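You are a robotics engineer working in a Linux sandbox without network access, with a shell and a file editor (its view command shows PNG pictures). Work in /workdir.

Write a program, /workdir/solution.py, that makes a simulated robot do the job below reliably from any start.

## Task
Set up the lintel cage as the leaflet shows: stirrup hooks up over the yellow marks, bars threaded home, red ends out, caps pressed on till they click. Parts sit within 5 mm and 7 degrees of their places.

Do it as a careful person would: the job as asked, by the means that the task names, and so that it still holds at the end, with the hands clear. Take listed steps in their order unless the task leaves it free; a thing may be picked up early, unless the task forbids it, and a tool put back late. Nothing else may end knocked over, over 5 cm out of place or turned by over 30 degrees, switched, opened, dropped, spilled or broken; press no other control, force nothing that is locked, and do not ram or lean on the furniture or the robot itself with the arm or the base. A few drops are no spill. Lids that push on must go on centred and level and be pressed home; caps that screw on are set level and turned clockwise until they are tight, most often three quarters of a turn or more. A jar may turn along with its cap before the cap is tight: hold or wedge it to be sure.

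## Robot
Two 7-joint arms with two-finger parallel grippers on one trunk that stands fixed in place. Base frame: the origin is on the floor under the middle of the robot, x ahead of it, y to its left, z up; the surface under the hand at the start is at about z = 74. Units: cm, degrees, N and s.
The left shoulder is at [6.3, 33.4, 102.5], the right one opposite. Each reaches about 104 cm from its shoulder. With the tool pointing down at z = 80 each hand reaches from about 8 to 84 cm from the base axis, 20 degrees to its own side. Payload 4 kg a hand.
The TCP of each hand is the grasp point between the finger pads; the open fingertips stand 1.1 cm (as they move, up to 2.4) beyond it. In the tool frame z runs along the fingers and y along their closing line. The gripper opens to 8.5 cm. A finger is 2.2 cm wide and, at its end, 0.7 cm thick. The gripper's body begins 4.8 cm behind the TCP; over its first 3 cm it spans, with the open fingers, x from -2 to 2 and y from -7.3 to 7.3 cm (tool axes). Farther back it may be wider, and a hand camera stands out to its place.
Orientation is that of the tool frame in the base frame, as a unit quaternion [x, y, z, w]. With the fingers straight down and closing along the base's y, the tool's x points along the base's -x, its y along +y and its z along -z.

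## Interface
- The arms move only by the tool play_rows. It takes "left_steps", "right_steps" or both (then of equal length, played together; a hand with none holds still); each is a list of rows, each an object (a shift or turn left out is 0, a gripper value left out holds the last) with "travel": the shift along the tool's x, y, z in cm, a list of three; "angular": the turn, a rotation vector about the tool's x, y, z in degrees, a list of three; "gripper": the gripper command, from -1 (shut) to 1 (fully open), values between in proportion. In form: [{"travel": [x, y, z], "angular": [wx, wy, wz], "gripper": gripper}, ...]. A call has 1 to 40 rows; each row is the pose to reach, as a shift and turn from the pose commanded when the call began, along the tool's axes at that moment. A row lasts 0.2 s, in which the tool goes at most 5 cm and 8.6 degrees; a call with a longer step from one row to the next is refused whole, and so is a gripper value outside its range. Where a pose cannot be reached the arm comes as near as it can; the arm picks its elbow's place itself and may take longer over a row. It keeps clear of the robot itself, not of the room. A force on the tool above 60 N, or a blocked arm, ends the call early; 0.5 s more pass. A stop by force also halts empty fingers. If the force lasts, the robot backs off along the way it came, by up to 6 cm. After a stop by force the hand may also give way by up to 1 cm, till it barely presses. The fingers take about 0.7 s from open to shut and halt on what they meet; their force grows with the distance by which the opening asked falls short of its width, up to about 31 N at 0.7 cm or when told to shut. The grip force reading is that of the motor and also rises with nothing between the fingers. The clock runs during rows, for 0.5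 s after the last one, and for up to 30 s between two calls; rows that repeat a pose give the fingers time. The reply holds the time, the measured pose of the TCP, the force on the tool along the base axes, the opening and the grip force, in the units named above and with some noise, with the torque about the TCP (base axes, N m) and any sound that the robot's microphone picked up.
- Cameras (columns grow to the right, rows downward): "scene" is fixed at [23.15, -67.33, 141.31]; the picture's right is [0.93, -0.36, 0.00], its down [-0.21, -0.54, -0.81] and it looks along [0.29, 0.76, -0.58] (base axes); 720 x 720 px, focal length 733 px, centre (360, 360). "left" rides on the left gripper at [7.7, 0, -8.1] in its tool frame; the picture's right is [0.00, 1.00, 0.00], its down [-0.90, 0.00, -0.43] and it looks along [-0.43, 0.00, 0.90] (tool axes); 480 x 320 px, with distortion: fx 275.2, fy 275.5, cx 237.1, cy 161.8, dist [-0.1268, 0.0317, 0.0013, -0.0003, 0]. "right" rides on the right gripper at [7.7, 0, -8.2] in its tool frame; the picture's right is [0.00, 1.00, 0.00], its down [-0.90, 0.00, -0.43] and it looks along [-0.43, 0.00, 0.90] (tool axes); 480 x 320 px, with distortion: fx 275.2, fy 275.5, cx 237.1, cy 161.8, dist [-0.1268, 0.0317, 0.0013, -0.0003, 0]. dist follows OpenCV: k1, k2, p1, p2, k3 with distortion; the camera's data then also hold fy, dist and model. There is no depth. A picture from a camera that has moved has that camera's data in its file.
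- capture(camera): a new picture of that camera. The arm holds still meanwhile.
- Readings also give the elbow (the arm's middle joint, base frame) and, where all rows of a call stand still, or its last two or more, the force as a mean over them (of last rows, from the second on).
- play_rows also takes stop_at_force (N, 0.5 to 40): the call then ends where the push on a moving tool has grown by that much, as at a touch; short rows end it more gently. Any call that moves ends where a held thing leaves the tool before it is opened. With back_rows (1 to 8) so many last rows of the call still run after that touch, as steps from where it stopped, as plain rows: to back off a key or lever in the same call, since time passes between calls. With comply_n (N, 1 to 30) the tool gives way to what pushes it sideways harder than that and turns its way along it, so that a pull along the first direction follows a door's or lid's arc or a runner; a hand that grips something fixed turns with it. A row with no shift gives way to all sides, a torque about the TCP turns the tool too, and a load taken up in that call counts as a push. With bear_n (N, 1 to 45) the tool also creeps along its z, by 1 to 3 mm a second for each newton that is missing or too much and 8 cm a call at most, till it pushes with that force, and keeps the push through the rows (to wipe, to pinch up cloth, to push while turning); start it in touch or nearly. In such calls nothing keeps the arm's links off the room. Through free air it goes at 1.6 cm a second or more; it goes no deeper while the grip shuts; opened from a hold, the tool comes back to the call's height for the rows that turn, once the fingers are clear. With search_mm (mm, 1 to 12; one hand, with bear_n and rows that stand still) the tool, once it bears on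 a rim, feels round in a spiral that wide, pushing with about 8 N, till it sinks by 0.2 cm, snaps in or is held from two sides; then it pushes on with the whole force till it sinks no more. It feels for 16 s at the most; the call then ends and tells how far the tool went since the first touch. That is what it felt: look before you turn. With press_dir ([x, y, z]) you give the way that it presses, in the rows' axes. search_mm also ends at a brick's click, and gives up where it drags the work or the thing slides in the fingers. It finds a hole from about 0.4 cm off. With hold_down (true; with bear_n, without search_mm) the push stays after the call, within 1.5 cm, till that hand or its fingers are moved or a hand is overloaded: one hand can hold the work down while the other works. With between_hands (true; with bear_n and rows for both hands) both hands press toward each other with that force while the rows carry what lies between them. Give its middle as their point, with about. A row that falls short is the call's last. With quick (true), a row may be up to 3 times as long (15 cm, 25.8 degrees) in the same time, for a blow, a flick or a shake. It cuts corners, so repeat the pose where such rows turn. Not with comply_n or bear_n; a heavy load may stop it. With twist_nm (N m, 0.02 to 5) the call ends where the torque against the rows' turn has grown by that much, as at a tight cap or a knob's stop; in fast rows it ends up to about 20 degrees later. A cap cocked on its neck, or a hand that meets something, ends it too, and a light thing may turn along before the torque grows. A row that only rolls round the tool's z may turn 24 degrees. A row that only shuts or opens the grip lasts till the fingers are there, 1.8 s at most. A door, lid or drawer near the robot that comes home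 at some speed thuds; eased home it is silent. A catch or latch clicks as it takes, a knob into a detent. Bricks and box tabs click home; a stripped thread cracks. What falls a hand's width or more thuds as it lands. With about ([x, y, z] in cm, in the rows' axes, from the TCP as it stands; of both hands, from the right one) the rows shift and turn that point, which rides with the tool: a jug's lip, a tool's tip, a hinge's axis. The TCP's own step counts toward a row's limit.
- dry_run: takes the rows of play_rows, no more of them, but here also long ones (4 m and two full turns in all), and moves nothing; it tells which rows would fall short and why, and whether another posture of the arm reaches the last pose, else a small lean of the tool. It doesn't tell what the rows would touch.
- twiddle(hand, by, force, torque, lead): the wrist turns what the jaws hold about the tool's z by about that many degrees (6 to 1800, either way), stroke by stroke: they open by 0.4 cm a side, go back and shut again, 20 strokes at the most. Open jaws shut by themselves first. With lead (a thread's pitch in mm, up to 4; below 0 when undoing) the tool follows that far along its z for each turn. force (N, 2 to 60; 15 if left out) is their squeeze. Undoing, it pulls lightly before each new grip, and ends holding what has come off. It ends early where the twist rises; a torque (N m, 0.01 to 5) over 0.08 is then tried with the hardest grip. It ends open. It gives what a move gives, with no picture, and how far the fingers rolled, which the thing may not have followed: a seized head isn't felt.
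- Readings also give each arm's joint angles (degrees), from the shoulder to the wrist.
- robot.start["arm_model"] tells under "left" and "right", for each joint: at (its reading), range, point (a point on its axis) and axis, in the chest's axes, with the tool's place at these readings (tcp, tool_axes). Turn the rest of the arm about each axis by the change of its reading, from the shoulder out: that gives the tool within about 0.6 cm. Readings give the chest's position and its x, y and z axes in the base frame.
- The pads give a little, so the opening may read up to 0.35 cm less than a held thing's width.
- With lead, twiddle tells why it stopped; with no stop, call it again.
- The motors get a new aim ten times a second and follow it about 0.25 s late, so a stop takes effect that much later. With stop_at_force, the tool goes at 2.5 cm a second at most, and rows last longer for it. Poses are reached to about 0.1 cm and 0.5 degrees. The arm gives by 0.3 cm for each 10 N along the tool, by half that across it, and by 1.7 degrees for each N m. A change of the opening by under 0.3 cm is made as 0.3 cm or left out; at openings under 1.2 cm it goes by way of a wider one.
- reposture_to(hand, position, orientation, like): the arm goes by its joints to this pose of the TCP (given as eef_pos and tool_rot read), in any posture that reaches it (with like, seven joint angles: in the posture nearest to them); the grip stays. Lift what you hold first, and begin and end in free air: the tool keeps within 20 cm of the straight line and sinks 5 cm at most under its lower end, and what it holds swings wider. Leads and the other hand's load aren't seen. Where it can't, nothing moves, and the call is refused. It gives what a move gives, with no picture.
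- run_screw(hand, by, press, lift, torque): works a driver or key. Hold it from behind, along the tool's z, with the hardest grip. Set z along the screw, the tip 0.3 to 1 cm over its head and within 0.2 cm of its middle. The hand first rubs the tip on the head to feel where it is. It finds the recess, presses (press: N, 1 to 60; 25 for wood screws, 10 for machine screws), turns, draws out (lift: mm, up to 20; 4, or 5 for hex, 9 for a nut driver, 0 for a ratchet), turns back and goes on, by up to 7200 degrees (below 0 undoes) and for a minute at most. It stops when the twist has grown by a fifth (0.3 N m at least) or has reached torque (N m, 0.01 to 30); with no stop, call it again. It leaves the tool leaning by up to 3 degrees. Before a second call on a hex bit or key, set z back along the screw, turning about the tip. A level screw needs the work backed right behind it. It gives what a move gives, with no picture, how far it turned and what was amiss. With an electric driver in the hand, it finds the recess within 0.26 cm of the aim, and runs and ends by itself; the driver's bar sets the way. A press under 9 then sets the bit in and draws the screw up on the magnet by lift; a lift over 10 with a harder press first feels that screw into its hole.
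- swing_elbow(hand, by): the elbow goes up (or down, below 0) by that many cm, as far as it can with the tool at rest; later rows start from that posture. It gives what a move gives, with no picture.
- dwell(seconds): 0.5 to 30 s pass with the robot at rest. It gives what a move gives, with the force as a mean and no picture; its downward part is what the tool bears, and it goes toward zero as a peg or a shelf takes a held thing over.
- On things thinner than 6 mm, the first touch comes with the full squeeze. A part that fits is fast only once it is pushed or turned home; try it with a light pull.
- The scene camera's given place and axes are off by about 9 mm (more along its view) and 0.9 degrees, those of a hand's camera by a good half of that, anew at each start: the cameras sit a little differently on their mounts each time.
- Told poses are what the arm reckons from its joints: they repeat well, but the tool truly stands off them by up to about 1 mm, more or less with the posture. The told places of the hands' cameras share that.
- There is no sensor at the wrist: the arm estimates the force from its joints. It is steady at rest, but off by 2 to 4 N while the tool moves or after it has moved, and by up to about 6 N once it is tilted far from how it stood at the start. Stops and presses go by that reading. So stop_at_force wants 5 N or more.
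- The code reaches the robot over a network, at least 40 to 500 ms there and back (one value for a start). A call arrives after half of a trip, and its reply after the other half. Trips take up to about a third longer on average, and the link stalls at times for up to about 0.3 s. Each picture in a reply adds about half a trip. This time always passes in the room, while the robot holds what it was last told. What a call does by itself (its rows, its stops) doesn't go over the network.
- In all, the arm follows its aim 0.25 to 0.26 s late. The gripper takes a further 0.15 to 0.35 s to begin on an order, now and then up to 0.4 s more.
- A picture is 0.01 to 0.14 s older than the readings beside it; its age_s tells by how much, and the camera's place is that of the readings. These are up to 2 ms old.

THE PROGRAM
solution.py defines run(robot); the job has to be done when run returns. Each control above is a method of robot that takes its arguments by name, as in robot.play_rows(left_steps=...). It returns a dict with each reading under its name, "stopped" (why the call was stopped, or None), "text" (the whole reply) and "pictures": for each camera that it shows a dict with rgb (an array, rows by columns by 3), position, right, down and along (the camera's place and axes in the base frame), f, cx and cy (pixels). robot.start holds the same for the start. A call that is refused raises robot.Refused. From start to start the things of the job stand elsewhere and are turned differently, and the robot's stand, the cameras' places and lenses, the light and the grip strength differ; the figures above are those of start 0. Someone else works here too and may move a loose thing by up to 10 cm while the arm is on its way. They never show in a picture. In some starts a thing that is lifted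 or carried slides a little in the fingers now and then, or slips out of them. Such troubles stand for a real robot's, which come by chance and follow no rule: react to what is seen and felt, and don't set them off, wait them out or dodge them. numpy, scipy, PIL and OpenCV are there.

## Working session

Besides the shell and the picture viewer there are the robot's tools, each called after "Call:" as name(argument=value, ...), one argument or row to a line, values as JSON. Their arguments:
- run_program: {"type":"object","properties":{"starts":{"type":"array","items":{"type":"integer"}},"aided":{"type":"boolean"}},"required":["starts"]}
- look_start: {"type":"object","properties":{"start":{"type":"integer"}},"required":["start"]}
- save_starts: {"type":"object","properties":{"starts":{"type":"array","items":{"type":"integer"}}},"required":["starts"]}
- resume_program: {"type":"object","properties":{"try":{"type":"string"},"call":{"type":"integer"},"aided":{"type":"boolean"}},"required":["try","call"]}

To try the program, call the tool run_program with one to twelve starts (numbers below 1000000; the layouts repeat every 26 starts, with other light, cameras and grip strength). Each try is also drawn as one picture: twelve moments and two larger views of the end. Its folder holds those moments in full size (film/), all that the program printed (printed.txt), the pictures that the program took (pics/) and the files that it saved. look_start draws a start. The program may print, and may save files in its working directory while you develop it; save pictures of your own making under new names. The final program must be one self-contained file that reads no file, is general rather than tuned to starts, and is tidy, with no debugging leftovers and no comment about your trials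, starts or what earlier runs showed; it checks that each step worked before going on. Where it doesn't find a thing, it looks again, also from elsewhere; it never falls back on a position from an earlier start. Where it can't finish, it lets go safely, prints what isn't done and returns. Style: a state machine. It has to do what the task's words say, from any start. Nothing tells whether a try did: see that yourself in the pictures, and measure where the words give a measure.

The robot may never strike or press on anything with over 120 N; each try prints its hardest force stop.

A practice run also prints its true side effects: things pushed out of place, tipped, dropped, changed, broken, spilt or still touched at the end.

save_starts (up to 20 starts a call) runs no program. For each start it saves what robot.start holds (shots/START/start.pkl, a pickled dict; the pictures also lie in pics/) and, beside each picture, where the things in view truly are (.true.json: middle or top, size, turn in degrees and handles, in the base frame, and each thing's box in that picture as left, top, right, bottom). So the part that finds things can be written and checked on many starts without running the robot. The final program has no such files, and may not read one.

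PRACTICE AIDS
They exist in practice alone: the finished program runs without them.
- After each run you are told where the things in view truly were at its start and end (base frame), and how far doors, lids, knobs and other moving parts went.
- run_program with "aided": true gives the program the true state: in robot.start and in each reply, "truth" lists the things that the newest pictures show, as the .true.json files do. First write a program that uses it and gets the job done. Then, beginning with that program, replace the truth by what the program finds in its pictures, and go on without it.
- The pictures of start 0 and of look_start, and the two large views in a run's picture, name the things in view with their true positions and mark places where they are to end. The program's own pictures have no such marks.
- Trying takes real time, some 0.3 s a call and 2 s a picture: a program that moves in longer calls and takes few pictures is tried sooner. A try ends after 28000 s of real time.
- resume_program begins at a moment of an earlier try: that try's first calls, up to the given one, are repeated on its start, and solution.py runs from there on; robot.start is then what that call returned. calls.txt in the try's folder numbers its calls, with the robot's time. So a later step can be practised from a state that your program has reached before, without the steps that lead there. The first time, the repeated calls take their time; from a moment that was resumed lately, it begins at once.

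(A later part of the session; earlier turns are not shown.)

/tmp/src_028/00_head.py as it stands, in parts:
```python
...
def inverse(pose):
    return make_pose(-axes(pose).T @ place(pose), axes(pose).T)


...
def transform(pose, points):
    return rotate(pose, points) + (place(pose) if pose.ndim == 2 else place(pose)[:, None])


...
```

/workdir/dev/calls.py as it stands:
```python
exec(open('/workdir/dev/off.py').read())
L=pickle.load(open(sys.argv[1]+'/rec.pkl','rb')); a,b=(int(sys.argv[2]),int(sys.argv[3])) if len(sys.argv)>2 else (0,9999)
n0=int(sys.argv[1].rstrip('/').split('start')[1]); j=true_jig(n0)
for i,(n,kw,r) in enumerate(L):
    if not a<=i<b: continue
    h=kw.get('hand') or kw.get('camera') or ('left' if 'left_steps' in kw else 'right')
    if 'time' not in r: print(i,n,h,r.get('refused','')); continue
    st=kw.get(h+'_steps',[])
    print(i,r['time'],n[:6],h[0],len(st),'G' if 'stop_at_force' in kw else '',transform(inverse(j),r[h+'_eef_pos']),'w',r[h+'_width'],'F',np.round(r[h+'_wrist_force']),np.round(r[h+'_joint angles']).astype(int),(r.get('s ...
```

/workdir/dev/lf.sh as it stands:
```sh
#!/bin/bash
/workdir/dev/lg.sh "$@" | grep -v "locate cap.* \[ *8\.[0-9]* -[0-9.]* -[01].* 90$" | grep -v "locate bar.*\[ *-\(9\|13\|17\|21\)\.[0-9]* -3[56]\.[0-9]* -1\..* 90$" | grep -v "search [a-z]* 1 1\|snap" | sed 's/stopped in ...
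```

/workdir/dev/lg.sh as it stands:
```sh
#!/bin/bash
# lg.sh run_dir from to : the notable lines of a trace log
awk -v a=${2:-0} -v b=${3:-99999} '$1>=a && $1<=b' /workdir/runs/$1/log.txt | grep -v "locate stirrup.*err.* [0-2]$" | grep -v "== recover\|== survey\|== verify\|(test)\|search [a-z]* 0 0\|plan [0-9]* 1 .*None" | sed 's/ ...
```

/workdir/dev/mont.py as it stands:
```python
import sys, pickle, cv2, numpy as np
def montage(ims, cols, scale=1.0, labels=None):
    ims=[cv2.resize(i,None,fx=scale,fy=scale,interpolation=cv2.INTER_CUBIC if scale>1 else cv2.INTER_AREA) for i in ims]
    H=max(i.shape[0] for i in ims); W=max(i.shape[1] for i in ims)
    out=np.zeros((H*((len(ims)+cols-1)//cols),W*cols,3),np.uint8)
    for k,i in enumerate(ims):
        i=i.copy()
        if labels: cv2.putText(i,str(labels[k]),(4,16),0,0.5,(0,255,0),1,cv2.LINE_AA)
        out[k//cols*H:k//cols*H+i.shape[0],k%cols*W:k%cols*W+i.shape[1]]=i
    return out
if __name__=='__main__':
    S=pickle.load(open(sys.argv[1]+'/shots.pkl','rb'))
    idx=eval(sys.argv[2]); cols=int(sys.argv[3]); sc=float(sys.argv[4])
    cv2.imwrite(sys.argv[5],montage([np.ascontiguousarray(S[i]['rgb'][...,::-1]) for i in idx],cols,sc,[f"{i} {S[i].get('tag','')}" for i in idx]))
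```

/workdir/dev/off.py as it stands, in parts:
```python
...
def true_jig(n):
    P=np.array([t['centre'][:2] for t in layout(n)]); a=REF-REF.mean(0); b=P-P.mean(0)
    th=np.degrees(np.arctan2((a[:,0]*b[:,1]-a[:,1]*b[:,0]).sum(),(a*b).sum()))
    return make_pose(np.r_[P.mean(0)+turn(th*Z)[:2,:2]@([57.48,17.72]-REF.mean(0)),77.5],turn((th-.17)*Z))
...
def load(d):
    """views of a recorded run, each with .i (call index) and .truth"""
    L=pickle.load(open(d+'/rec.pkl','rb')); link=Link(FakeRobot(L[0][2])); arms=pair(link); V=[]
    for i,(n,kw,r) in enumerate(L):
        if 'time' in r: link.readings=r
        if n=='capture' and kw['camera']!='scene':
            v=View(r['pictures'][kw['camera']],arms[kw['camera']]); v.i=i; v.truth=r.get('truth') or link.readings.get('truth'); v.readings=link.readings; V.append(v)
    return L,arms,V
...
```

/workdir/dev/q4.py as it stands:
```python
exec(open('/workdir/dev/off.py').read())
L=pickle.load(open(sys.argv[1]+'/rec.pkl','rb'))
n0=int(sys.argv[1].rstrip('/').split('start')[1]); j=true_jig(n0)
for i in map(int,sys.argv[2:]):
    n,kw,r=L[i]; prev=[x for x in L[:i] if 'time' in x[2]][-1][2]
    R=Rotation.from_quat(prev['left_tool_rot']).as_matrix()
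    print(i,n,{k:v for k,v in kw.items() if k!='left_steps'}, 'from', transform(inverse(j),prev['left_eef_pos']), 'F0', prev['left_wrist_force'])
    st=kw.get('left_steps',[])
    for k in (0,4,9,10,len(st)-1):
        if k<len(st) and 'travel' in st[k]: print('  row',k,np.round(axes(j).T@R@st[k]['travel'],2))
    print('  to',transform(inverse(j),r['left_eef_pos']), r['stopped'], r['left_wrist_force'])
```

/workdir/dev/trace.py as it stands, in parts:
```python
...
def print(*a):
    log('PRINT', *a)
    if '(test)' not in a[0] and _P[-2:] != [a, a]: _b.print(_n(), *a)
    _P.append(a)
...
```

```bash
cd /workdir && cat dev/show.py; ls runs/028_start16 | head -20; grep -c "caught on" runs/028_*/log.txt runs/027_*/log.txt; grep -c "== lift" runs/028_*/log.txt runs/027_*/log.txt
```

```text
# show.py run_dir call... : montage of those captures -> v/s.png, with the truth of loose parts
exec(open('/workdir/dev/off.py').read())
d=sys.argv[1]; L=pickle.load(open(d+'/rec.pkl','rb')); j=true_jig(int(d.rstrip('/').split('start')[1])); ims=[]
for i in map(int,sys.argv[2:]):
    n,kw,r=L[i]
    if n!='capture': print(i,n); continue
    ims.append(np.ascontiguousarray(np.uint8(r['pictures'][kw['camera']]['rgb'])[...,::-1])); cv2.putText(ims[-1],str(i),(5,20),0,.6,(0,255,255),2)
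    print(i,[(t['name'][-7:],transform(inverse(j),t['centre']).round(1).tolist(),t['tilt']) for t in r.get('truth',[]) if 'stirrup' in t['name'] and t['tilt']>3])
while len(ims)%2 and len(ims)>1: ims.append(0*ims[0])
cv2.imwrite('/workdir/v/s.png',np.vstack([np.hstack(ims[k:k+2]) for k in range(0,len(ims),2)]))
cal.pkl
calls.txt
film
film.png
log.txt
pics
printed.txt
rec.pkl
solution.py
runs/028_start0/log.txt:0
runs/028_start14/log.txt:0
runs/028_start15/log.txt:7
runs/028_start16/log.txt:9
runs/028_start20/log.txt:0
runs/028_start4/log.txt:0
runs/028_start8/log.txt:10
runs/028_start9/log.txt:0
runs/027_start12/log.txt:0
runs/027_start13/log.txt:0
runs/027_start2/log.txt:0
runs/027_start3/log.txt:0
runs/027_start6/log.txt:0
runs/027_start7/log.txt:0
runs/028_start0/log.txt:0
runs/028_start14/log.txt:5
runs/028_start15/log.txt:12
runs/028_start16/log.txt:9
runs/028_start20/log.txt:2
runs/028_start4/log.txt:2
runs/028_start8/log.txt:15
runs/028_start9/log.txt:7
runs/027_start12/log.txt:5
runs/027_start13/log.txt:11
runs/027_start2/log.txt:10
runs/027_start3/log.txt:9
runs/027_start6/log.txt:15
runs/027_start7/log.txt:3
```

```bash
cd /workdir && python dev/q4.py runs/028_start16 138 168 195; python dev/show.py runs/028_start16 124 128 132 134
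```

```text
138 play_rows {'stop_at_force': 12} from [-10.95  22.89  -0.29] F0 [-1.6, 0.9, 2.9]
  row 0 [-0.   0.   0.5]
  row 4 [-0.01  0.01  2.5 ]
  row 9 [-0.02  0.03  5.  ]
  row 10 [-0.02  0.03  5.5 ]
  row 17 [-0.03  0.05  9.  ]
  to [-11.23  22.83   0.85] stopped in row 5 (left hand): the force on the tool changed by as much as was asked; the commanded pose now lies on the row's line, as far along as the tool got [-1.0, 0.9, -2.2]
168 play_rows {'stop_at_force': 12} from [-11.45  22.89  -0.3 ] F0 [-1.1, 1.4, 3.6]
  row 0 [ 0.  -0.   0.5]
  row 4 [ 0.  -0.   2.5]
  row 9 [ 0.01 -0.    5.  ]
  row 10 [ 0.01 -0.    5.5 ]
  row 17 [ 0.02 -0.01  9.  ]
  to [-11.61  22.85   0.78] stopped in row 5 (left hand): the force on the tool changed by as much as was asked; the commanded pose now lies on the row's line, as far along as the tool got [-4.9, 0.9, -3.2]
195 play_rows {'stop_at_force': 12} from [-10.98  22.76  -0.14] F0 [-0.7, 0.9, 3.5]
  row 0 [-0.  -0.   0.5]
  row 4 [-0.01 -0.    2.5 ]
  row 9 [-0.02 -0.    5.  ]
  row 10 [-0.03 -0.    5.5 ]
  row 17 [-0.04 -0.    9.  ]
  to [-11.03  22.73   0.96] stopped in row 5 (left hand): the force on the tool changed by as much as was asked; the commanded pose now lies on the row's line, as far along as the tool got [-2.4, 1.7, -1.4]
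124 [('stirrup', [-3.8, 1.7, 0.5], 90), ('stirrup', [-10.0, 16.2, -1.2], 91)]
128 [('stirrup', [-3.8, 1.7, 0.5], 90), ('stirrup', [-10.0, 16.2, -1.2], 91)]
132 [('stirrup', [-3.8, 1.7, 0.5], 90), ('stirrup', [-10.0, 16.2, -1.2], 91)]
134 [('stirrup', [-3.8, 1.7, 0.5], 90), ('stirrup', [-10.0, 16.2, -1.2], 91)]
```

View /workdir/v/s.png

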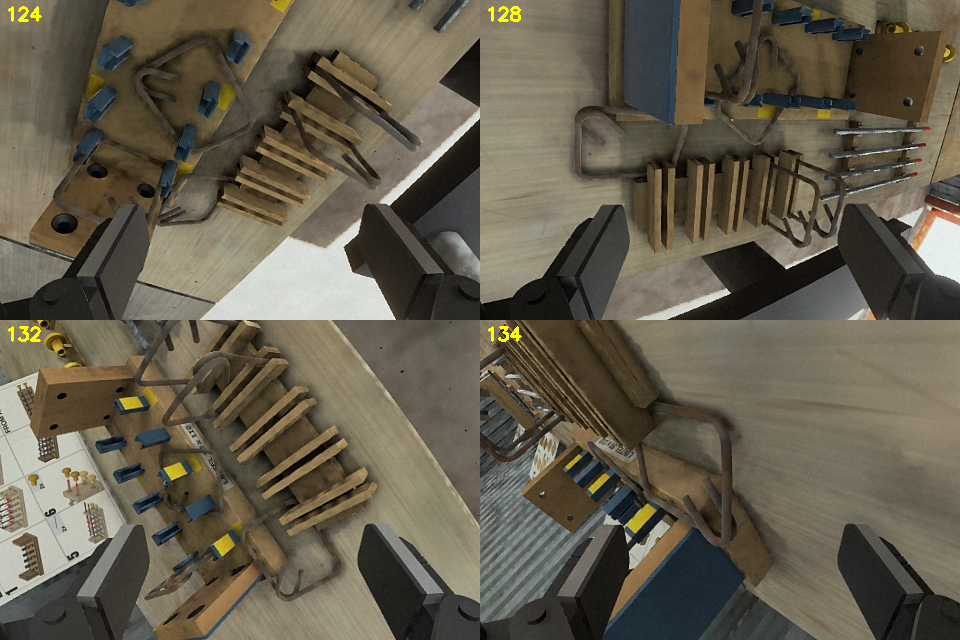

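```bash
cd /workdir && sed -n 1,200p src/40_parts.py
```

```text
# ---------------------------------------------------------------------------- the parts

def tube_outline(points, tangents, radius, eye, layer):
    """The two sides of a tube as they show from an eye."""
    across = np.cross(tangents, unit(points - eye))
    outward = np.r_[unit(across), -unit(across)]
    outline = Outline(np.tile(points, (2, 1)) + radius * outward,
                      np.tile(np.broadcast_to(tangents, points.shape), (2, 1)),
                      outward, np.full(len(outward), layer))
    return outline.only(np.tile(np.linalg.norm(across, axis=1) > 0.1, 2))


def joined(*outlines):
    return Outline(*(np.concatenate([getattr(outline, name) for outline in outlines])
                     for name in ("points", "tangents", "outward", "layers")))


def axes_along(direction):
    """Axes whose y is a direction and whose x is level."""
    direction = unit(direction)
    level = unit(np.cross(direction, Z + 1e-4 * X))
    return np.stack([level, direction, np.cross(level, direction)], axis=-1)


def rings(profile, count):
    """Points on circles about the y axis, each given by its y and its radius."""
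    return np.array([(radius * np.cos(angle), y, radius * np.sin(angle))
                     for y, radius in profile for angle in np.arange(count) * 2 * np.pi / count])


def evenly(line, spacing, image):
    """Points along a line and its tangents there, evenly spaced along an image of the line."""
    lengths = np.r_[0, np.cumsum(np.linalg.norm(np.diff(image, axis=0), axis=1))]
    marks = np.arange(spacing / 2, lengths[-1], spacing)
    before, points, after = (np.stack([np.interp(marks + step, lengths, row) for row in line.T], axis=1)
                             for step in (-spacing / 3, 0.0, spacing / 3))
    return points, unit(after - before)


def stirrup_wire(spacing):
    """Points along a stirrup's wire, from the end of one hook to the end of the other, and tangents."""
    def bend(x, y, z, first, last):
        return [(x + 1.2 * np.cos(angle), y, z + 1.2 * np.sin(angle))
                for angle in np.radians(np.linspace(first, last, 10))]

    line = np.array(bend(-3, 0.28, 4, 225, 90) + bend(3, 0, 4, 90, 0) + bend(3, 0, -4, 0, -90)
                    + bend(-3, 0, -4, 270, 180) + bend(-3, -0.32, 4, 180, 45))
    tail = np.array([2.0, 0.0, -2.0])
    line = np.vstack([line[0] + tail, line, line[-1] + tail])
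    return evenly(line, spacing, line)


# The tool's pose is given in the part's frame, and the pinched rod's in the tool's frame.
Grasp = namedtuple("Grasp", "cost tool rod width firm")


def pinch(cost, rod, width, lean, bite, swap=1, firm=True):
    """The grasp on a rod that runs along the y axis of a frame, coming down its z.

    The fingers lean toward y, their pads reach past the rod's axis by the bite, and the
    camera looks along y, or against it if swap is -1.
    """
    sine, cosine = np.sin(np.radians(swap * lean)), np.cos(np.radians(lean))
    inset = min(PAD_HALF, bite / (2 * abs(sine) + 1e-6))
    contact = (np.sign(sine) * (PAD_HALF - inset), 0.0,
               fingertip(width) - (bite - inset * abs(sine)) / cosine)
    rotation = tool_axes(90 * swap, swap * lean)
    tool = make_pose(-rotation @ contact, rotation)
    return Grasp(cost, rod @ tool, inverse(tool), width, firm)


def makeshift_grasps(rods, width, leans, bites):
    """Grasps that will do for a part that lies awkwardly; the rods are (cost, frame)."""
    return [pinch(2 + cost + abs(lean) / 60 + (0.3 + abs(lean) / 150) / bite, rod, width, lean, bite, swap, False)
            for (cost, rod), lean, bite, swap in itertools.product(rods, leans, bites, (1, -1))]


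class Part:
    """A part that is round about its y axis, unless its class says otherwise.

    BOXES enclose it and HOLDER is what it is stored on, both in its own frame. FLIPS are the
    turns under which it looks much the same, SYMMETRIES those that change nothing, and SLIPS
    the turns that it may make between the pads. Its pose is None while that is not known.
    """

    FLIPS = SYMMETRIES = [np.eye(4)]
    LEAST_SHARE = 0.5
    SLIPS = [(pitch, 0, 0) for pitch in (0, -3, 3, -7, 7, -12, 12, -18, 18, -25, 25)]

    def __init__(self):
        self.pose = None

    @staticmethod
    def plain(pose):
        """The simplest of the poses that put the part in the same place."""
        return make_pose(place(pose), axes_along(pose[:3, 1]))

    @classmethod
    def stored(cls, poses):
        """Whether a part at a pose is as upright and as high as on its holder."""
        return (np.abs(poses[..., 2, 3] - BENCH_Z - cls.STORED_HEIGHT) < 0.6) & (np.abs(poses[..., 2, 2]) > 0.985)

    @classmethod
    def on_holder(cls, pose):
        return make_pose((*pose[:2, 3], BENCH_Z + cls.STORED_HEIGHT), axes_along(pose[:3, 1] * (X + Y)))

    @classmethod
    def settled(cls, pose):
        """A measured pose, corrected by what is known about the surface that the part lies on."""
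        return pose

    @staticmethod
    def strength(view, outline, scale, pixels, normals):
        """How clearly the outline shows at these pixels; from 1 on it counts."""
        return view.contrast(pixels, normals, outline.layers) / 5


class Stirrup(Part):
    """Its frame: x across it with the hooks at -x, y through it, z toward the hooks' end."""

    NAME = "stirrup"
    BOXES = [((-4.5, -0.3, -5.5), (4.5, 0.3, -4.9)), ((-4.5, -0.3, 4.9), (4.5, 0.45, 5.5)),
             ((-4.5, -0.5, -5.5), (-3.9, 0.3, 5.5)), ((3.9, -0.3, -5.5), (4.5, 0.3, 5.5)),
             ((-4.1, 0.0, 1.0), (-1.7, 0.6, 3.4)), ((-2.4, -0.6, 2.7), (0.0, 0.0, 5.1))]
    POINTS, TANGENTS = stirrup_wire(0.5)
    EXTENT = (4.2, 0.0, 7.0)
    FLIPS = [np.eye(4)] + [make_pose(rotation=turn(180 * axis)) for axis in (X, Y, Z)]
    STORED_HEIGHT = 6.25
    TAKEN_FROM = Y
    HOLDER = [((-5.1, -1.1, -STORED_HEIGHT), (5.1, -0.4, -3.05)), ((-5.1, 0.4, -STORED_HEIGHT), (5.1, 1.1, -3.05))]
    SLIPS = sorted(itertools.product(range(-18, 19, 9), range(-60, 61, 10), [0]), key=np.linalg.norm)

    @staticmethod
    def plain(pose):
        return pose

    @staticmethod
    @cache
    def grasps():
        top = make_pose((0.7, 0.05, 5.2), turn(87.6 * Z))
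        sides = [top] + [make_pose(rotation=turn(angle * Y)) @ make_pose((shift, 0, half), turn(90 * Z))
                         for angle, half, shifts in ((90, 4.2, (-2.5, 0, 2.5)), (180, 5.2, (-1.5, 1.5)),
                                                     (270, 4.2, (-2.5, 0)))
                         for shift in shifts]
        rods = [(abs(roll) / 120 + (side is not top), nudged(side, (0, 0, 0, 0, roll, 0)))
                for side in sides for roll in range(-135, 136, 15)]
        return ([pinch(abs(lean) / 40, top, 0.6, lean, 1.3, swap)
                 for lean in (0, -10, 10, -20, 20) for swap in (1, -1)]
                + makeshift_grasps(rods, 0.6, (0, -25, 25, -45, 45), (1.2, 0.7, 0.45, 0.3, 0.15)))

    @classmethod
    def outline(cls, eye):
        across = np.cross(cls.TANGENTS, unit(cls.POINTS - eye))
        outline = Outline(cls.POINTS, cls.TANGENTS, unit(across), np.zeros(len(across)))
        return outline.only(np.linalg.norm(across, axis=1) > 0.3)

    @staticmethod
    def strength(view, outline, scale, pixels, normals):
        odds = view.wire_odds(pixels, normals, 0.3 * scale[:, None, None])
        return 2.5 + gaussian_filter1d(odds, 1.5, axis=1)

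    @staticmethod
    def maps(view):
        return [view.wire_maps.max(axis=0), *view.wire_maps]

    @staticmethod
    def seeds(evidence, points, seen):
        """Poses from pairs of points where wires run toward a common corner."""
        directions = unit([steps for steps in itertools.product(range(-2, 3), repeat=3)
                           if steps > (0, 0, 0) and np.abs(steps).max() == 2])
        support = sum(evidence.at(points[:, None] + shift * directions, 1, directions, seen[..., None])
                      for shift in (-0.8, 0, 0.8))
        best = np.argsort(-support.max(axis=1))[:1500]
        points, tangents = points[best], directions[support[best].argmax(axis=1)]
        first, second = cKDTree(points).query_pairs(11.0, output_type="ndarray").T
        offset, normal = points[second] - points[first], np.cross(tangents[first], tangents[second])
        corner = ((np.linalg.norm(normal, axis=1) > 0.95) & (np.abs((offset * normal).sum(axis=1)) < 1)
                  & (np.linalg.norm(np.cross(offset, tangents[first]), axis=1) > 2))
        chosen = RANDOM.permutation(np.flatnonzero(corner))[:5000]
        first, offset = first[chosen], offset[chosen]
        along = (offset * tangents[first]).sum(axis=1, keepdims=True) * tangents[first]
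        sides = unit(1e-3 * tangents[first] - along), unit(offset - along)
        return np.concatenate([make_pose(points[first] + along + 4.2 * x + 5.2 * z,
                                         np.stack([x, np.cross(z, x), z], axis=-1))
                               for x, z in (sides, sides[::-1])])

    @classmethod
    def rate(cls, evidence, poses):
        ring = slice(10, -9, 2)
        points = transform(poses, cls.POINTS[ring])
        in_rack = cls.stored(poses)[:, None] & (points[..., 2] < BENCH_Z + 3)
        return np.average(evidence.at(points, 1, rotate(poses, cls.TANGENTS[ring])), 1, 1 - 0.7 * in_rack)


class Bar(Part):
    """Its frame: y runs from the red end to the tip."""

    NAME = "bar"
    HALF = 19.5
    RED_LENGTH = 4.5
```

```bash
cd /workdir && dev/lf.sh 028_start8 0 9999 | grep -v "plan\|== \|spot\|cal " | cut -c1-110 | head -70
```

```text
46 search bar 4 4 views 6
46 search cap 4 4 views 6
59 search stirrup 5 5 views 6
68 DROPPED stirrup [ 0.01 10.98 11.97 -0.2 -0.03 -0.25]
85 locate stirrup [0.76] [-17.53 7.77 2.81 2.52 0.35 -0.33] err [-0.03 -0.02 0.02] 3
85 locate stirrup [0.78] [-14.4 9.73 2.12 19.31 -86.26 -14.36] err [-0.16 -0.02 0.02] 88
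89 locate stirrup [0.95] [-14.35 9.73 2.16 19.19 -86.74 -14.52] err [-0.11 -0.03 0.06] 88
96 load [0.81] 1 change [ 0.05 -0.34 -0.2 -1.54 -2.34 3.12] err [-0.03 -0.05 -0.04] 91
102 load [0.79] 2 change [-0.08 -0.09 -0.08 1.72 -0.81 -0.29] err [-0.09 -0.07 -0.03] 1
104 let go [-17.49 12.9 2.77 0.15 -0.21 -0.64] F [-0.82 -1.07 3.4 ] err [-0.08 -0.12 -0.02] 1
121 locate stirrup [0.85] [-17.51 7.89 2.77 3.97 -0.16 -0.54] err [-0.01 0.09 -0.02] 3
121 locate stirrup [0.77] [-17.6 12.91 2.75 3.77 0.34 -0.05] err [-0.01 0.11 -0.05] 3
124 locate stirrup [0.77] [-17.61 12.88 2.74 4.17 0.31 0.01] err [-0.02 0.08 -0.05] 3
132 load [0.83] 1 change [-0.07 -0.15 -0.05 -0.77 -0.82 -0.27] err [-0.09 -0.06 -0.07] 2
134 let go [-0.01 11.02 5.43 0.05 -0.03 0.17] F [-0.46 -0.54 -0.5 ] err [-0.11 -0.05 -0.07] 1
142 locate stirrup [0.73] [-17.47 7.97 2.79 4.37 -0.11 0.56] err [ 0.02 0.18 -0.01] 3
147 ! thud F [-0.9 -1.3 0.2]
148 DROPPED stirrup [ -8.43 3.42 11.92 1.56 1.57 -93.68]
165 locate stirrup [0.79] [ -8.64 -1.99 0.92 25.81 81.29 -111.8 ] err [-0.04 0.05 -0.07] 69
175 load [0.79] 1 change [ 0.6 -0.02 -0.27 -0.9 -4.74 -0.48] err [-0.02 0.1 -0.15] 5
178 load [0.78] 1 change [ 0.02 -0.01 0.06 -0.4 0.62 -0.33] err [-0.06 0.07 -0.13] 1
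180 let go [ 0.03 5.53 5.57 0.09 -0.37 179.96] F [ 0.87 -0.94 1.5 ] err [ 0. -0.01 -0.23] 1
188 locate stirrup [0.91] [ -8.6 -1.94 0.92 24.98 81.56 -112.01] err [ 0. 0.11 -0.07] 69
193 DROPPED stirrup [ -8.61 -1.88 3.39 25.01 81.79 -111.48]
210 locate stirrup [0.73] [ -9.32 -2.05 -0.88 34.87 108.18 -109.59] err [-0.12 0.04 -0.07] 90
221 load [0.78] 1 change [-0.06 0.01 0.02 -0.04 -0.61 0.32] err [-0.11 0.01 -0.03] 1
225 let go [-0.03 0.08 5.46 0.21 -0.06 -0.04] F [ 0.68 -0.95 0.6 ] err [-0.09 0.05 -0.04] 0
240 DROPPED stirrup [-19.07 -7.66 10.68 1.19 -0.02 42.75]
259 locate stirrup [0.68] [ -9.29 -2.04 -0.9 35.19 107.64 -109.84] err [-0.09 0.05 -0.09] 90
259 locate stirrup [0.73] [-23.44 -21.16 -1.86 81.18 -46.59 -20.36] err [-0.08 -0.01 -0.14] 92
263 locate stirrup [0.75] [ -9.29 -2.02 -0.8 35.08 107.49 -109.52] err [-0.09 0.07 0.01] 90
267 ! stopped in row 3 (left hand): the force on the tool changed None F [ 2. -0.3 0.6]
268 let go [ -9.33 -2.02 -0.81 34.66 107.6 -109.78] F [2.38 0.29 0.6 ] err [-0.03 0.08 -0.1 ] 90
270 PRINT lift: the stirrup is caught on something
284 locate stirrup [0.68] [-23.46 -21.15 -1.8 81.19 -46.4 -20.41] err [-0.1 -0.01 -0.08] 92
284 locate stirrup [0.7] [ -9.38 -2.03 -0.89 35.45 107.42 -108.69] err [-0.07 0.06 -0.08] 90
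288 locate stirrup [0.78] [ -9.31 -2.03 -0.79 34.97 107.52 -108.79] err [-0.01 0.07 0.02] 90
292 ! stopped in row 3 (left hand): the force on the tool changed None F [ 2.4 -1.3 0.6]
293 let go [ -9.32 -2.01 -0.7 34.86 107.42 -108.68] F [ 2.35 -0.52 2.5 ] err [-0.01 -0.01 0.01] 90
295 PRINT lift: the stirrup is caught on something
309 locate stirrup [0.66] [-23.49 -21.16 -1.84 81.2 -46.71 -20.44] err [-0.13 -0.02 -0.11] 92
309 locate stirrup [0.71] [ -9.43 -1.99 -0.89 34.49 106.93 -108.58] err [-0.12 0.01 -0.09] 90
313 locate stirrup [0.78] [ -9.37 -2.05 -0.81 35.05 108.64 -108.72] err [-0.07 -0.05 -0.01] 90
315 ! stopped in row 11 (left hand): the force on the tool changed None F [ 0.6 -0.2 2.6]
315 PRINT pick: something is in the way of the stirrup
329 locate stirrup [0.68] [-23.53 -21.19 -1.93 80.66 -46.99 -20.06] err [-0.17 -0.04 -0.21] 92
329 locate stirrup [0.72] [ -9.42 -2.03 -0.9 34.46 107.58 -108.4 ] err [-0.11 -0.03 -0.09] 90
333 locate stirrup [0.79] [ -9.36 -2.07 -0.81 34.55 108.41 -108.61] err [-0.05 -0.07 0. ] 90
337 ! stopped in row 3 (left hand): the force on the tool changed None F [1.6 0.2 1.6]
338 let go [ -9.43 -2.03 -0.77 34.5 108.42 -108.14] F [1.7 0.03 1.4 ] err [-0.13 0.07 0.03] 90
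340 PRINT lift: the stirrup is caught on something
354 locate stirrup [0.67] [-23.5 -21.15 -1.85 81.2 -46.83 -20.14] err [-0.14 0. -0.13] 92
354 locate stirrup [0.7] [ -9.41 -2.02 -0.87 34.93 107.95 -108.48] err [-0.11 0.08 -0.06] 90
358 locate stirrup [0.81] [ -9.46 -1.99 -0.82 34.35 107.93 -109.13] err [-0.16 0.11 -0.01] 90
362 ! stopped in row 3 (left hand): the force on the tool changed None F [ 2.3 -1.6 1. ]
363 let go [ -9.42 -1.93 -0.73 34.51 107.96 -109.05] F [ 0.81 -1.44 3.1 ] err [-0.11 0.07 0.07] 90
365 PRINT lift: the stirrup is caught on something
381 locate stirrup [0.69] [-23.53 -21.19 -1.91 80.99 -46.75 -20.34] err [-0.17 -0.04 -0.19] 92
381 locate stirrup [0.69] [ -9.43 -2.01 -0.9 34.23 108.19 -108.36] err [-0.12 -0.01 -0.09] 90
385 locate stirrup [0.79] [ -9.49 -1.97 -0.84 34.13 107.55 -108.66] err [-0.18 0.03 -0.03] 90
389 ! stopped in row 4 (left hand): the held thing left the tool; None F [ 0. -2.1 0.1]
389 PRINT lift: stopped in row 4 (left hand): the held thing left the tool
406 locate stirrup [0.71] [-23.5 -21.2 -1.91 80.95 -47.22 -19.94] err [-0.13 -0.05 -0.18] 92
406 locate stirrup [0.74] [ -9.43 -2. -0.88 34.91 108.22 -108.31] err [-0.12 -0. -0.08] 90
410 locate stirrup [0.94] [-23.43 -21.12 -1.78 80.6 -46.08 -21.41] err [-0.07 0.03 -0.06] 92
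417 load [0.91] 1 change [ 0.03 -0.14 0.07 -2.62 0.11 0.14] err [-0.09 0.05 -0.01] 90
423 load [0.84] 1 change [ 0.02 -0.49 -0.05 -4.92 0.18 0.68] err [ 0.01 0. -0.02] 5
426 load [0.87] 1 change [ 0.02 -0.03 -0.01 -0.42 0.4 0.06] err [ 0.01 -0.05 -0.05] 0
428 let go [-17.48 7.92 2.75 0.01 -0.17 -0.1 ] F [-0.03 0.4 1. ] err [ 0.03 -0.07 -0.05] 1
447 locate stirrup [0.73] [ -9.41 -1.99 -0.94 33.67 108.73 -109.29] err [-0.1 0.01 -0.14] 90
```

```bash
cd /workdir && for s in 0 20; do dev/lf.sh 028_start$s 0 9999 | grep -v "plan\|spot\|cal \|search stirrup [12] 0" | cut -c1-120 | awk '!/locate/ || ++n<8' | head -40; echo; done
```

```text
0 == find_jig None
1 == measure_jig None
49 search bar 4 4 views 6
49 search cap 4 4 views 6
64 search stirrup 5 5 views 6
64 == pick stirrup 5
70 == seat_stirrup stirrup 5
72 ! thud F [ 0.9 -1. 0.8]
73 DROPPED stirrup [-10.26 10.78 11.57 0.57 0.14 -0.61]
183 == pick stirrup 5
188 == seat_stirrup stirrup 5
193 load [0.77] 1 change [ 0.23 -0.25 -0.15 -1.79 -1.56 -0.05] err [ 0.13 0.15 -0.15] 4
195 let go [ 0.04 10.99 5.43 -0.12 -0.12 0.02] F [ 0.39 -0.76 0.1 ] err [ 0.1 -0.01 -0.09] 1
199 == pick stirrup 4
207 == seat_stirrup stirrup 4
210 ! thud F [-0.1 -1.3 0.7]
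210 DROPPED stirrup [-19.58 -1.22 10.83 1.19 0.17 57.47]
227 locate stirrup [0.83] [-17.43 -7.14 2.73 3.72 0.19 -0.35] err [ 0.08 0.05 -0.09] 3
227 search stirrup 3 1 views 6
227 locate stirrup [0.85] [-17.43 8.23 2.72 -2.3 0.13 -0.75] err [ 0.04 0.02 -0.1 ] 3
239 locate stirrup [0.77] [-17.46 8.27 2.74 -1.67 0.3 -0.37] err [ 0. 0.06 -0.07] 3
239 locate stirrup [0.8] [-17.45 -7.14 2.72 3.88 0.56 -0.51] err [ 0.07 0.06 -0.1 ] 3
252 locate stirrup [0.91] [-17.48 8.23 2.75 -2.54 0.39 -0.14] err [-0.01 0.02 -0.07] 3
252 locate stirrup [0.86] [-17.46 -7.14 2.74 2.91 0.05 0.02] err [ 0.06 0.06 -0.08] 3
267 locate stirrup [0.93] [-17.4 8.25 2.72 -2.51 0.16 -0.24] err [ 0.06 0.05 -0.1 ] 3
296 search stirrup 3 0 views 6
311 search stirrup 3 0 views 6
311 == pick stirrup 4
319 == seat_stirrup stirrup 4
324 load [0.84] 1 change [ 0.11 -0.15 0.04 -0.58 -1.02 -0.4 ] err [ 0.09 0.12 -0.19] 1
326 let go [ 0.03 5.52 5.45 0.14 0.12 179.89] F [ 0.37 -0.56 0.6 ] err [ 0.06 0.05 -0.16] 1
330 PRINT choose: no stirrup shows
344 search stirrup 3 1 views 6
403 search stirrup 3 0 views 6
418 search stirrup 4 0 views 6
418 PRINT choose: no stirrup shows
430 search stirrup 4 2 views 6
491 search stirrup 3 0 views 6
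506 search stirrup 3 0 views 6
506 PRINT choose: no stirrup shows

0 == find_jig None
1 == measure_jig None
47 search bar 4 4 views 6
47 search cap 4 4 views 6
64 search stirrup 5 5 views 6
64 == pick stirrup 5
70 == seat_stirrup stirrup 5
72 DROPPED stirrup [-17.55 12.88 10.22 1.64 0.41 -0.46]
89 == pick stirrup 5
94 == seat_stirrup stirrup 5
99 load [0.79] 1 change [ 0.08 -0.06 0.03 -1.13 -0.7 0.6 ] err [-0.07 -0.05 -0.05] 1
101 let go [ 0.03 10.99 5.5 -0.09 -0.15 -0.16] F [-0.72 -1.99 -0.5 ] err [-0. -0.02 0.04] 0
105 == pick stirrup 4
110 == seat_stirrup stirrup 4
113 ! thud F [-1.1 -2.6 -0.4]
114 DROPPED stirrup [ -0.01 5.53 11.99 -0.04 0.22 -179.85]
132 locate stirrup [0.82] [ 0.01 6.03 6.98 91.52 12.04 147.17] err [ 0.02 0.03 -0.09] 64
132 == pick stirrup 4
134 locate stirrup [0.85] [ 0.04 5.97 6.99 91.04 11.81 147.29] err [ 0.05 -0.04 -0.08] 64
137 == lift stirrup 4
141 load [0.83] 1 change [-0.04 -0.03 -0.03 0.22 0.68 0.31] err [ 0. 0. -0.06] 64
141 == seat_stirrup stirrup 4
148 load [0.78] 1 change [ 0.04 0.01 0.02 0.17 -0.26 -0.8 ] err [ 0.02 -0.02 0.11] 1
150 let go [ -0.02 5.57 5.59 0.1 0.31 -179.95] F [ 1.67 -3.22 3.5 ] err [-0.01 0.07 0.13] 0
154 == pick stirrup 3
161 == seat_stirrup stirrup 3
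166 load [0.81] 1 change [ 0.11 0.02 0.03 0.31 -0.31 -0.46] err [-0.05 -0.04 0.08] 1
169 DROPPED stirrup [ 0.01 0.03 9.01 0.07 -0.18 -0.2 ]
187 locate stirrup [0.78] [ -0.25 -0.16 6.58 4.43 -54.14 -4.33] err [ 0.02 0.03 -0.09] 55
187 == pick stirrup 3
190 locate stirrup [0.86] [ -0.21 -0.17 6.62 4.27 -54.14 -3.74] err [ 0.06 0.02 -0.04] 55
193 == lift stirrup 3
197 load [0.77] 1 change [ 0. -0.02 0.07 -0.17 0.07 -0.22] err [-0.03 -0.11 0.06] 55
197 == seat_stirrup stirrup 3
201 load [0.77] 1 change [-0.07 0.05 0.05 0.01 -0.28 0.03] err [-0.06 -0.03 0.09] 0
203 let go [-0.05 -0. 5.53 0.11 -0.16 0. ] F [ 0.88 -1.91 0.3 ] err [-0.09 -0.01 0.06] 0
207 == pick stirrup 2
213 == seat_stirrup stirrup 2
215 ! thud F [-0.5 -1.7 -1.9]
215 DROPPED stirrup [-17.48 -1.99 8.14 2.19 0.76 -0.31]
```

```bash
cd /workdir && python - <<'EOF'
import json,glob
for f in glob.glob('shots/0/pics/*scene*.true.json'):
    for t in json.load(open(f)) if isinstance(json.load(open(f)),list) else json.load(open(f)).get('things',[]):
        if 'rack' in t['name'] or 'stand' in t['name'] or 'hold' in t['name']: print(t)
EOF
python dev/show.py runs/028_start8 257 259 263 288
```

```text
257 reposture_to
259 [('stirrup', [-9.3, -2.0, -0.8], 90), ('stirrup', [-23.4, -21.1, -1.7], 92)]
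263 [('stirrup', [-9.3, -2.0, -0.8], 90), ('stirrup', [-23.4, -21.1, -1.7], 92)]
288 [('stirrup', [-9.4, -2.0, -0.8], 90), ('stirrup', [-23.4, -21.1, -1.7], 92)]
```

View /workdir/v/s.png

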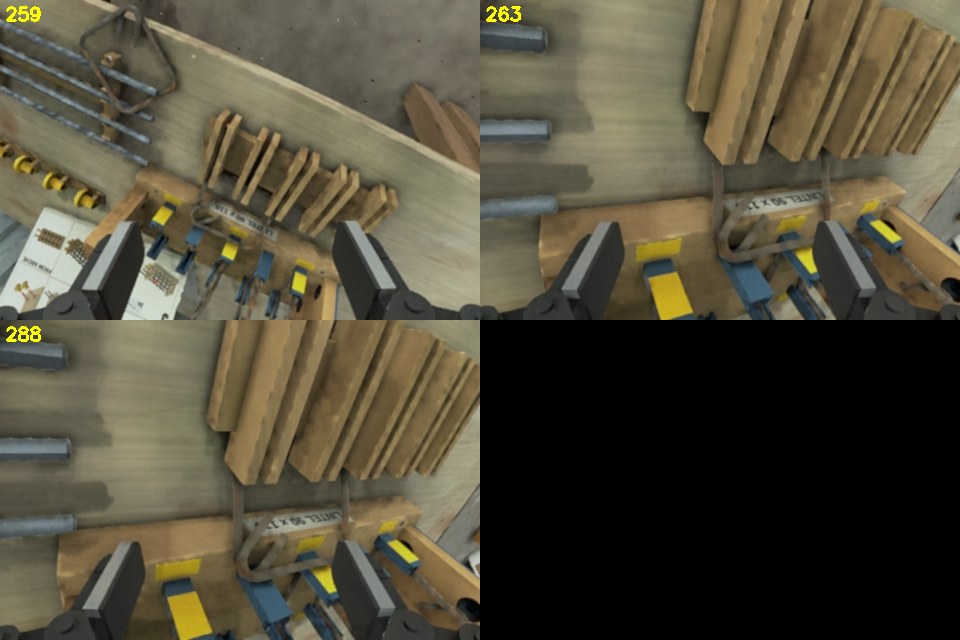

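```bash
cd /workdir && cat > dev/q5.py <<'EOF'
exec(open('/workdir/dev/off.py').read())
d=sys.argv[1]; L=pickle.load(open(d+'/rec.pkl','rb')); j=true_jig(int(d.rstrip('/').split('start')[1])); last=None
for i,(n,kw,r) in enumerate(L[:int(sys.argv[3])]):
    if i<int(sys.argv[2]) or n!='capture': continue
    s=[(tuple(transform(inverse(j),t['centre']).round(0).astype(int).tolist()),t['tilt']//10) for t in r.get('truth',[]) if 'stirrup' in t['name']]
    if s!=last: print(i,s)
    last=s
EOF
python dev/q5.py runs/028_start0 60 345 | head -40; python dev/calls.py runs/028_start0 66 78;  python dev/calls.py runs/028_start0 200 213
```

```text
60 [((-18, 13, 3), 0), ((-17, 8, 3), 0), ((-18, 3, 3), 0), ((-17, -2, 3), 0), ((-18, -7, 3), 0)]
78 [((-34, 20, -77), 9), ((-17, 8, 3), 0), ((-18, 3, 3), 0), ((-17, -2, 3), 0), ((-18, -7, 3), 0)]
192 [((-34, 20, -77), 9), ((-17, 8, 3), 0), ((0, 11, 12), 0), ((-17, -2, 3), 0), ((-18, -7, 3), 0)]
198 [((-34, 20, -77), 9), ((-17, 8, 3), 0), ((0, 11, 6), 0), ((-17, -2, 3), 0), ((-18, -7, 3), 0)]
215 [((-34, 20, -77), 9), ((-17, 8, 3), 0), ((0, 11, 6), 0), ((-54, 6, -77), 8), ((-18, -7, 3), 0)]
323 [((-34, 20, -77), 9), ((-17, 8, 3), 0), ((0, 11, 6), 0), ((-54, 6, -77), 8), ((0, 6, 12), 0)]
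329 [((-34, 20, -77), 9), ((-17, 8, 3), 0), ((0, 11, 6), 0), ((-54, 6, -77), 8), ((0, 5, 6), 0)]
66 172.3 play_r l 4  [-16.6   12.69  13.97] w 8.53 F [ 0. -1.  1.] [-16  27 -13  98  10  56   8]  
67 capture left 
68 174.9 play_r l 1  [-16.6   12.7   14.02] w 2.75 F [ 0. -1.  1.] [-16  27 -13  98  10  56   8]  
69 177.9 play_r l 11 G [-16.67  12.78   8.99] w 2.75 F [ 0. -1.  1.] [-14  31 -12 103  12  47   6]  
70 179.4 play_r l 1  [-16.68  12.79   9.03] w 0.6 F [ 1. -0.  1.] [-14  31 -12 103  12  47   6]  
71 181.3 play_r l 4  [-16.67  12.79  16.58] w 0.6 F [-0. -1. -1.] [-15  25 -13  96   9  59   8]  
72 183.1 play_r l 5  [-9.48 10.86 17.79] w 1.4 F [ 1. -1.  1.] [-11  32 -13  81   8  68   7]  thud
73 184.6 play_r l 1  [-9.51 10.84 17.85] w 0.0 F [ 1. -1.  1.] [-11  32 -13  81   8  68   7]  
74 186.2 play_r l 1  [-9.51 10.85 17.84] w 2.8 F [ 1. -1.  1.] [-11  32 -13  81   8  68   7]  
75 187.7 play_r l 3  [-9.53 10.73 22.84] w 2.8 F [-1.  0.  0.] [-11  30 -13  75   7  76   8]  
76 192.2 play_r l 18  [-20.16  -2.15  20.24] w 2.8 F [-0.  0. -1.] [ -9  17 -42 107  31  60  88]  
77 194.1 play_r l 1  [-20.17  -2.23  20.24] w 8.53 F [-0. -0. -1.] [ -9  17 -42 107  31  60  88]  
200 493.4 play_r r 14  [-16.07 -49.94  32.05] w 8.53 F [-0.  2.  0.] [  19   10    6   86   -1   84 -103]  
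201 496.2 play_r l 6  [ 0.79 11.02 28.58] w 2.8 F [-1. -1.  0.] [  1  47  10  32  -5 102  13]  
202 504.3 repost l 0  [-16.71  -2.26  28.51] w 2.8 F [ 0. -1.  1.] [-24  28 -59  81  25  85 154]  
203 506.3 play_r l 6  [-16.73  -2.35  14.06] w 2.8 F [-2. -0.  1.] [-21  36 -53  98  33  64 146]  
204 capture left 
205 508.0 play_r l 1  [-16.73  -2.34  14.09] w 2.8 F [-2. -1.  1.] [-21  36 -53  99  33  64 146]  
206 511.0 play_r l 11 G [-16.82  -2.19   9.02] w 2.8 F [-1. -0.  2.] [-19  40 -50 103  38  57 143]  
207 512.5 play_r l 1  [-16.82  -2.19   9.04] w 0.6 F [-1. -1.  2.] [-19  40 -50 103  38  57 143]  
208 514.6 play_r l 4  [-16.79  -2.16  16.61] w 0.6 F [-2. -0. -0.] [-23  34 -55  96  31  67 148]  
209 517.1 play_r l 8  [-19.16  -0.6   17.1 ] w 1.4 F [-0. -1.  1.] [-19  26 -41 101  20  62 102]  
210 518.5 play_r l 1  [-19.15  -0.61  17.11] w 0.0 F [-0. -1.  1.] [-19  26 -42 101  20  62 102]  thud
211 520.1 play_r l 1  [-19.15  -0.61  17.11] w 2.8 F [ 0. -1.  1.] [-19  26 -42 101  20  62 102]  
212 521.7 play_r l 3  [-19.16  -0.71  22.15] w 2.8 F [-0. -0. -1.] [-20  22 -43  95  17  70 105]  
```

```bash
cd /workdir && sed -n 200,330p src/40_parts.py; cat dev/ed.py dev/snap.py; grep -n "way_out" dev/*.py
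```

```text
    RED_LENGTH = 4.5
    BOXES = [((-0.55, -HALF, -0.55), (0.55, HALF, 0.55))]
    EXTENT = (0.0, HALF, 0.0)
    LEAST_SHARE = 0.35
    STORED_HEIGHT = 2.1
    TAKEN_FROM = X
    HOLDER = [((left, y - 0.85, -2.1), (right, y + 0.85, top)) for y in (-11.5, 11.5)
              for left, right, top in ((-2.6, 2.6, -0.6), (-1.2, -0.65, 0.5), (0.65, 1.2, 0.5))]
    END_GRASPS = [pinch(1.5 - bite, make_pose(-17.9 * Y), 1.0, 30, bite) for bite in (1.5, 1.1, 0.7, 0.45)]

    @staticmethod
    @cache
    def grasps():
        rods = [(abs(shift) / 3, make_pose(shift * Y)) for shift in range(-8, 9, 2)]
        return ([pinch(0.0, make_pose(-4.2 * Y), 1.0, 30, 1.5)]
                + makeshift_grasps(rods, 1.0, (0, -20, 20), (1.2, 0.8, 0.55, 0.4, 0.25, 0.1)))

    @classmethod
    def settled(cls, pose):
        for height in (cls.STORED_HEIGHT, 0.53):
            if abs(pose[2, 3] - BENCH_Z - height) + cls.HALF * abs(pose[2, 1]) < 0.75:
                return shifted(cls.on_holder(pose), (height - cls.STORED_HEIGHT) * Z)
        return pose

    @classmethod
    def outline(cls, eye):
        radius, band = 0.53, cls.RED_LENGTH - cls.HALF
        facing = unit(eye * (1, 0, 1))
        across = np.cross(facing, Y)
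        rows = [(y * Y + radius * (side * np.cos(angle) * facing + np.sin(angle) * across),
                 np.cos(angle) * across - side * np.sin(angle) * facing, out * Y, layer)
                for y, out, side, layer in ((-cls.HALF, -1, np.sign(eye[1] + cls.HALF), RED),
                                            (band, 1, 1, RED),
                                            (cls.HALF, 1, np.sign(cls.HALF - eye[1]), STEEL))
                for angle in np.linspace(-0.5, 0.5, 5)]
        return joined(tube_outline(np.arange(0.4 - cls.HALF, band, 0.6)[:, None] * Y, Y, radius, eye, RED),
                      tube_outline(np.arange(band + 0.8, cls.HALF, 0.9)[:, None] * Y, Y, radius, eye, STEEL),
                      Outline(*(np.array(column) for column in zip(*rows))))

    @staticmethod
    def maps(view):
        return [np.clip(3 * view.layers[RED] - 60, 0, 100), np.clip(5 * view.layers[STEEL] - 40, 0, 100)]

    @classmethod
    def seeds(cls, evidence, points, seen):
        """Bars that run from a red point in any direction, most of them nearly level."""
        slopes = RANDOM.choice((0.0, 0.0, 0.1, 0.4), (30000, 1))
        directions = unit(RANDOM.normal(size=(30000, 3)) * (X + Y + slopes * Z))
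        return make_pose(RANDOM.choice(points, 30000) + (cls.HALF - cls.RED_LENGTH / 2) * directions,
                         axes_along(directions))

    @classmethod
    def rate(cls, evidence, poses):
        band = cls.RED_LENGTH - cls.HALF
        red, steel = (evidence.at(transform(poses, np.linspace(first, last, count)[:, None] * Y), layer)
                      for layer, (first, last, count) in enumerate([(0.2 - cls.HALF, band - 0.2, 6),
                                                                    (band + 0.5, cls.HALF - 0.3, 14)]))
        return np.sqrt(red.mean(axis=1) * steel.mean(axis=1))


class Cap(Part):
    """Its frame: y runs from the dome to the mouth of the socket."""

    NAME = "cap"
    HALF = 1.95
    BOXES = [((-1.9, -HALF, -1.9), (1.9, -0.65, 1.9)), ((-0.95, -0.65, -0.95), (0.95, HALF, 0.95))]
    EXTENT = (0.0, HALF, 0.0)
    STEM = rings([(-0.65, 0.925), (HALF, 0.925)], 24)
    HEAD = rings([(-0.65, 1.9), (-1.4, 1.9), (-1.8, 1.2), (-HALF, 0.5)], 24)
    SYMMETRIES = [make_pose(rotation=turn(angle * Y)) for angle in sorted(range(-160, 181, 20), key=abs)]
    SLIPS = [(pitch, 0, 0) for pitch in sorted(range(-88, 89, 8), key=abs)]
    LEAST_SHARE = 0.62
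    STORED_HEIGHT = 2.4
    TAKEN_FROM = -Y
    HOLDER = [((-2.0, -3.9, -STORED_HEIGHT), (2.0, 3.9, -1.9)), ((-1.4, 0.9, -1.9), (1.4, 1.9, -0.7))]

    @staticmethod
    @cache
    def grasps():
        rims = [(0.0, make_pose(-1.05 * Y, turn(angle * X))) for angle in range(-60, 91, 15)]
        stems = [(0.3, make_pose(1.1 * Y, turn(angle * X))) for angle in range(-90, 1, 15)]
        ends = [(0.5, make_pose(rotation=turn(90 * Z)))]
        return ([pinch(0.0, make_pose(-1.05 * Y), 3.8, 30, 1.4)]
                + makeshift_grasps(rims, 3.8, [0], (1.0, 0.5))
                + makeshift_grasps(stems, 1.85, [0], (1.0, 0.5))
                + makeshift_grasps(ends, 2 * Cap.HALF, (0, -30, 30), (0.6, 0.3)))

    @classmethod
    def outline(cls, eye):
        def flat(points):
            local = (eye - points) @ axes_along(eye)
            return np.float32(local[:, ::2] / local[:, 1:2] * np.linalg.norm(eye))

        rims = [body[cv2.convexHull(flat(body), returnPoints=False)[:, 0]] for body in (cls.STEM, cls.HEAD)]
        outlines = []
        for rim, other in zip(rims, rims[::-1]):
            loop = np.r_[rim, rim[:1]]
            points, tangents = evenly(loop, 0.25, flat(loop))
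            across = np.cross(tangents, points - eye)
            outward = unit(across * ((points - rim.mean(axis=0)) * across).sum(axis=1, keepdims=True))
            free = [cv2.pointPolygonTest(flat(other), point.tolist(), True) < -0.25 for point in flat(points)]
            outlines.append(Outline(points, tangents, outward, np.full(len(points), YELLOW)).only(free))
        return joined(*outlines)

    @staticmethod
    def strength(view, outline, scale, pixels, normals):
        contrast = view.contrast(pixels, normals, outline.layers)
        return np.tanh(contrast / 12) * (1 + view.sharpness(pixels, normals) / 10)

    @staticmethod
    def maps(view):
        return [np.clip(3 * view.layers[YELLOW] - 60, 0, 100)]

    @staticmethod
    def seeds(evidence, points, seen):
        return make_pose(RANDOM.choice(points, 8000), axes_along(RANDOM.normal(size=(8000, 3))))

    @staticmethod
    def rate(evidence, poses):
        skin = np.r_[rings([(-1.1, 1.8)], 12), rings([(0.5, 0.85), (1.8, 0.85)], 5)]
        return evidence.at(transform(poses, skin)).mean(axis=1)


def sub(f,a,b,c=1):
    import glob
    f=f if '/' in f else glob.glob(f'/workdir/src/{f}*')[0]
    s=open(f).read(); assert s.count(a)>=1,(f,a); open(f,'w').write(s.replace(a,b,c))
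def block(f,a,b,new):
    import glob
    f=f if '/' in f else glob.glob(f'/workdir/src/{f}*')[0]; s=open(f).read(); i=s.index(a); j=s.index(b,i) if b else len(s); open(f,'w').write(s[:i]+new+s[j:])
# snap.py run_dir call state : job state at the first entry of `state` at that call -> dev/snap_data.py
exec(open('/workdir/dev/replay.py').read())
import io, base64, zlib
d,n,state=sys.argv[1],int(sys.argv[2]),sys.argv[3]
job,V,L=replay(d,n,state)
class P(pickle.Pickler):
    def persistent_id(s,o):
        if o is job.link.robot: return 'robot'
        if isinstance(o,type) and o.__name__ in 'Job Link Arm Kinematics Bench Seat Stirrup Bar Cap Grasp Access'.split(): return o.__name__
job.link.readings=None; job.bench.fixture_points=np.float32(job.bench.fixture_points)
b=io.BytesIO(); P(b).dump(job.__dict__)
open('/workdir/dev/snap_data.py','w').write(f'''
import io as _io, base64 as _b64, zlib as _z
def run(robot):
    class U(_pickle.Unpickler):
        def persistent_load(s, p): return robot if p == 'robot' else globals()[p]
    job = Job(robot); job.__dict__.update(U(_io.BytesIO(_z.decompress(_b64.b64decode({base64.b64encode(zlib.compress(b.getvalue()))!r})))).load())
    job.link.readings = robot.start
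    if 'experiment' in globals(): return experiment(job)
    job.find_jig = job.{state}; job.run()
''')
```

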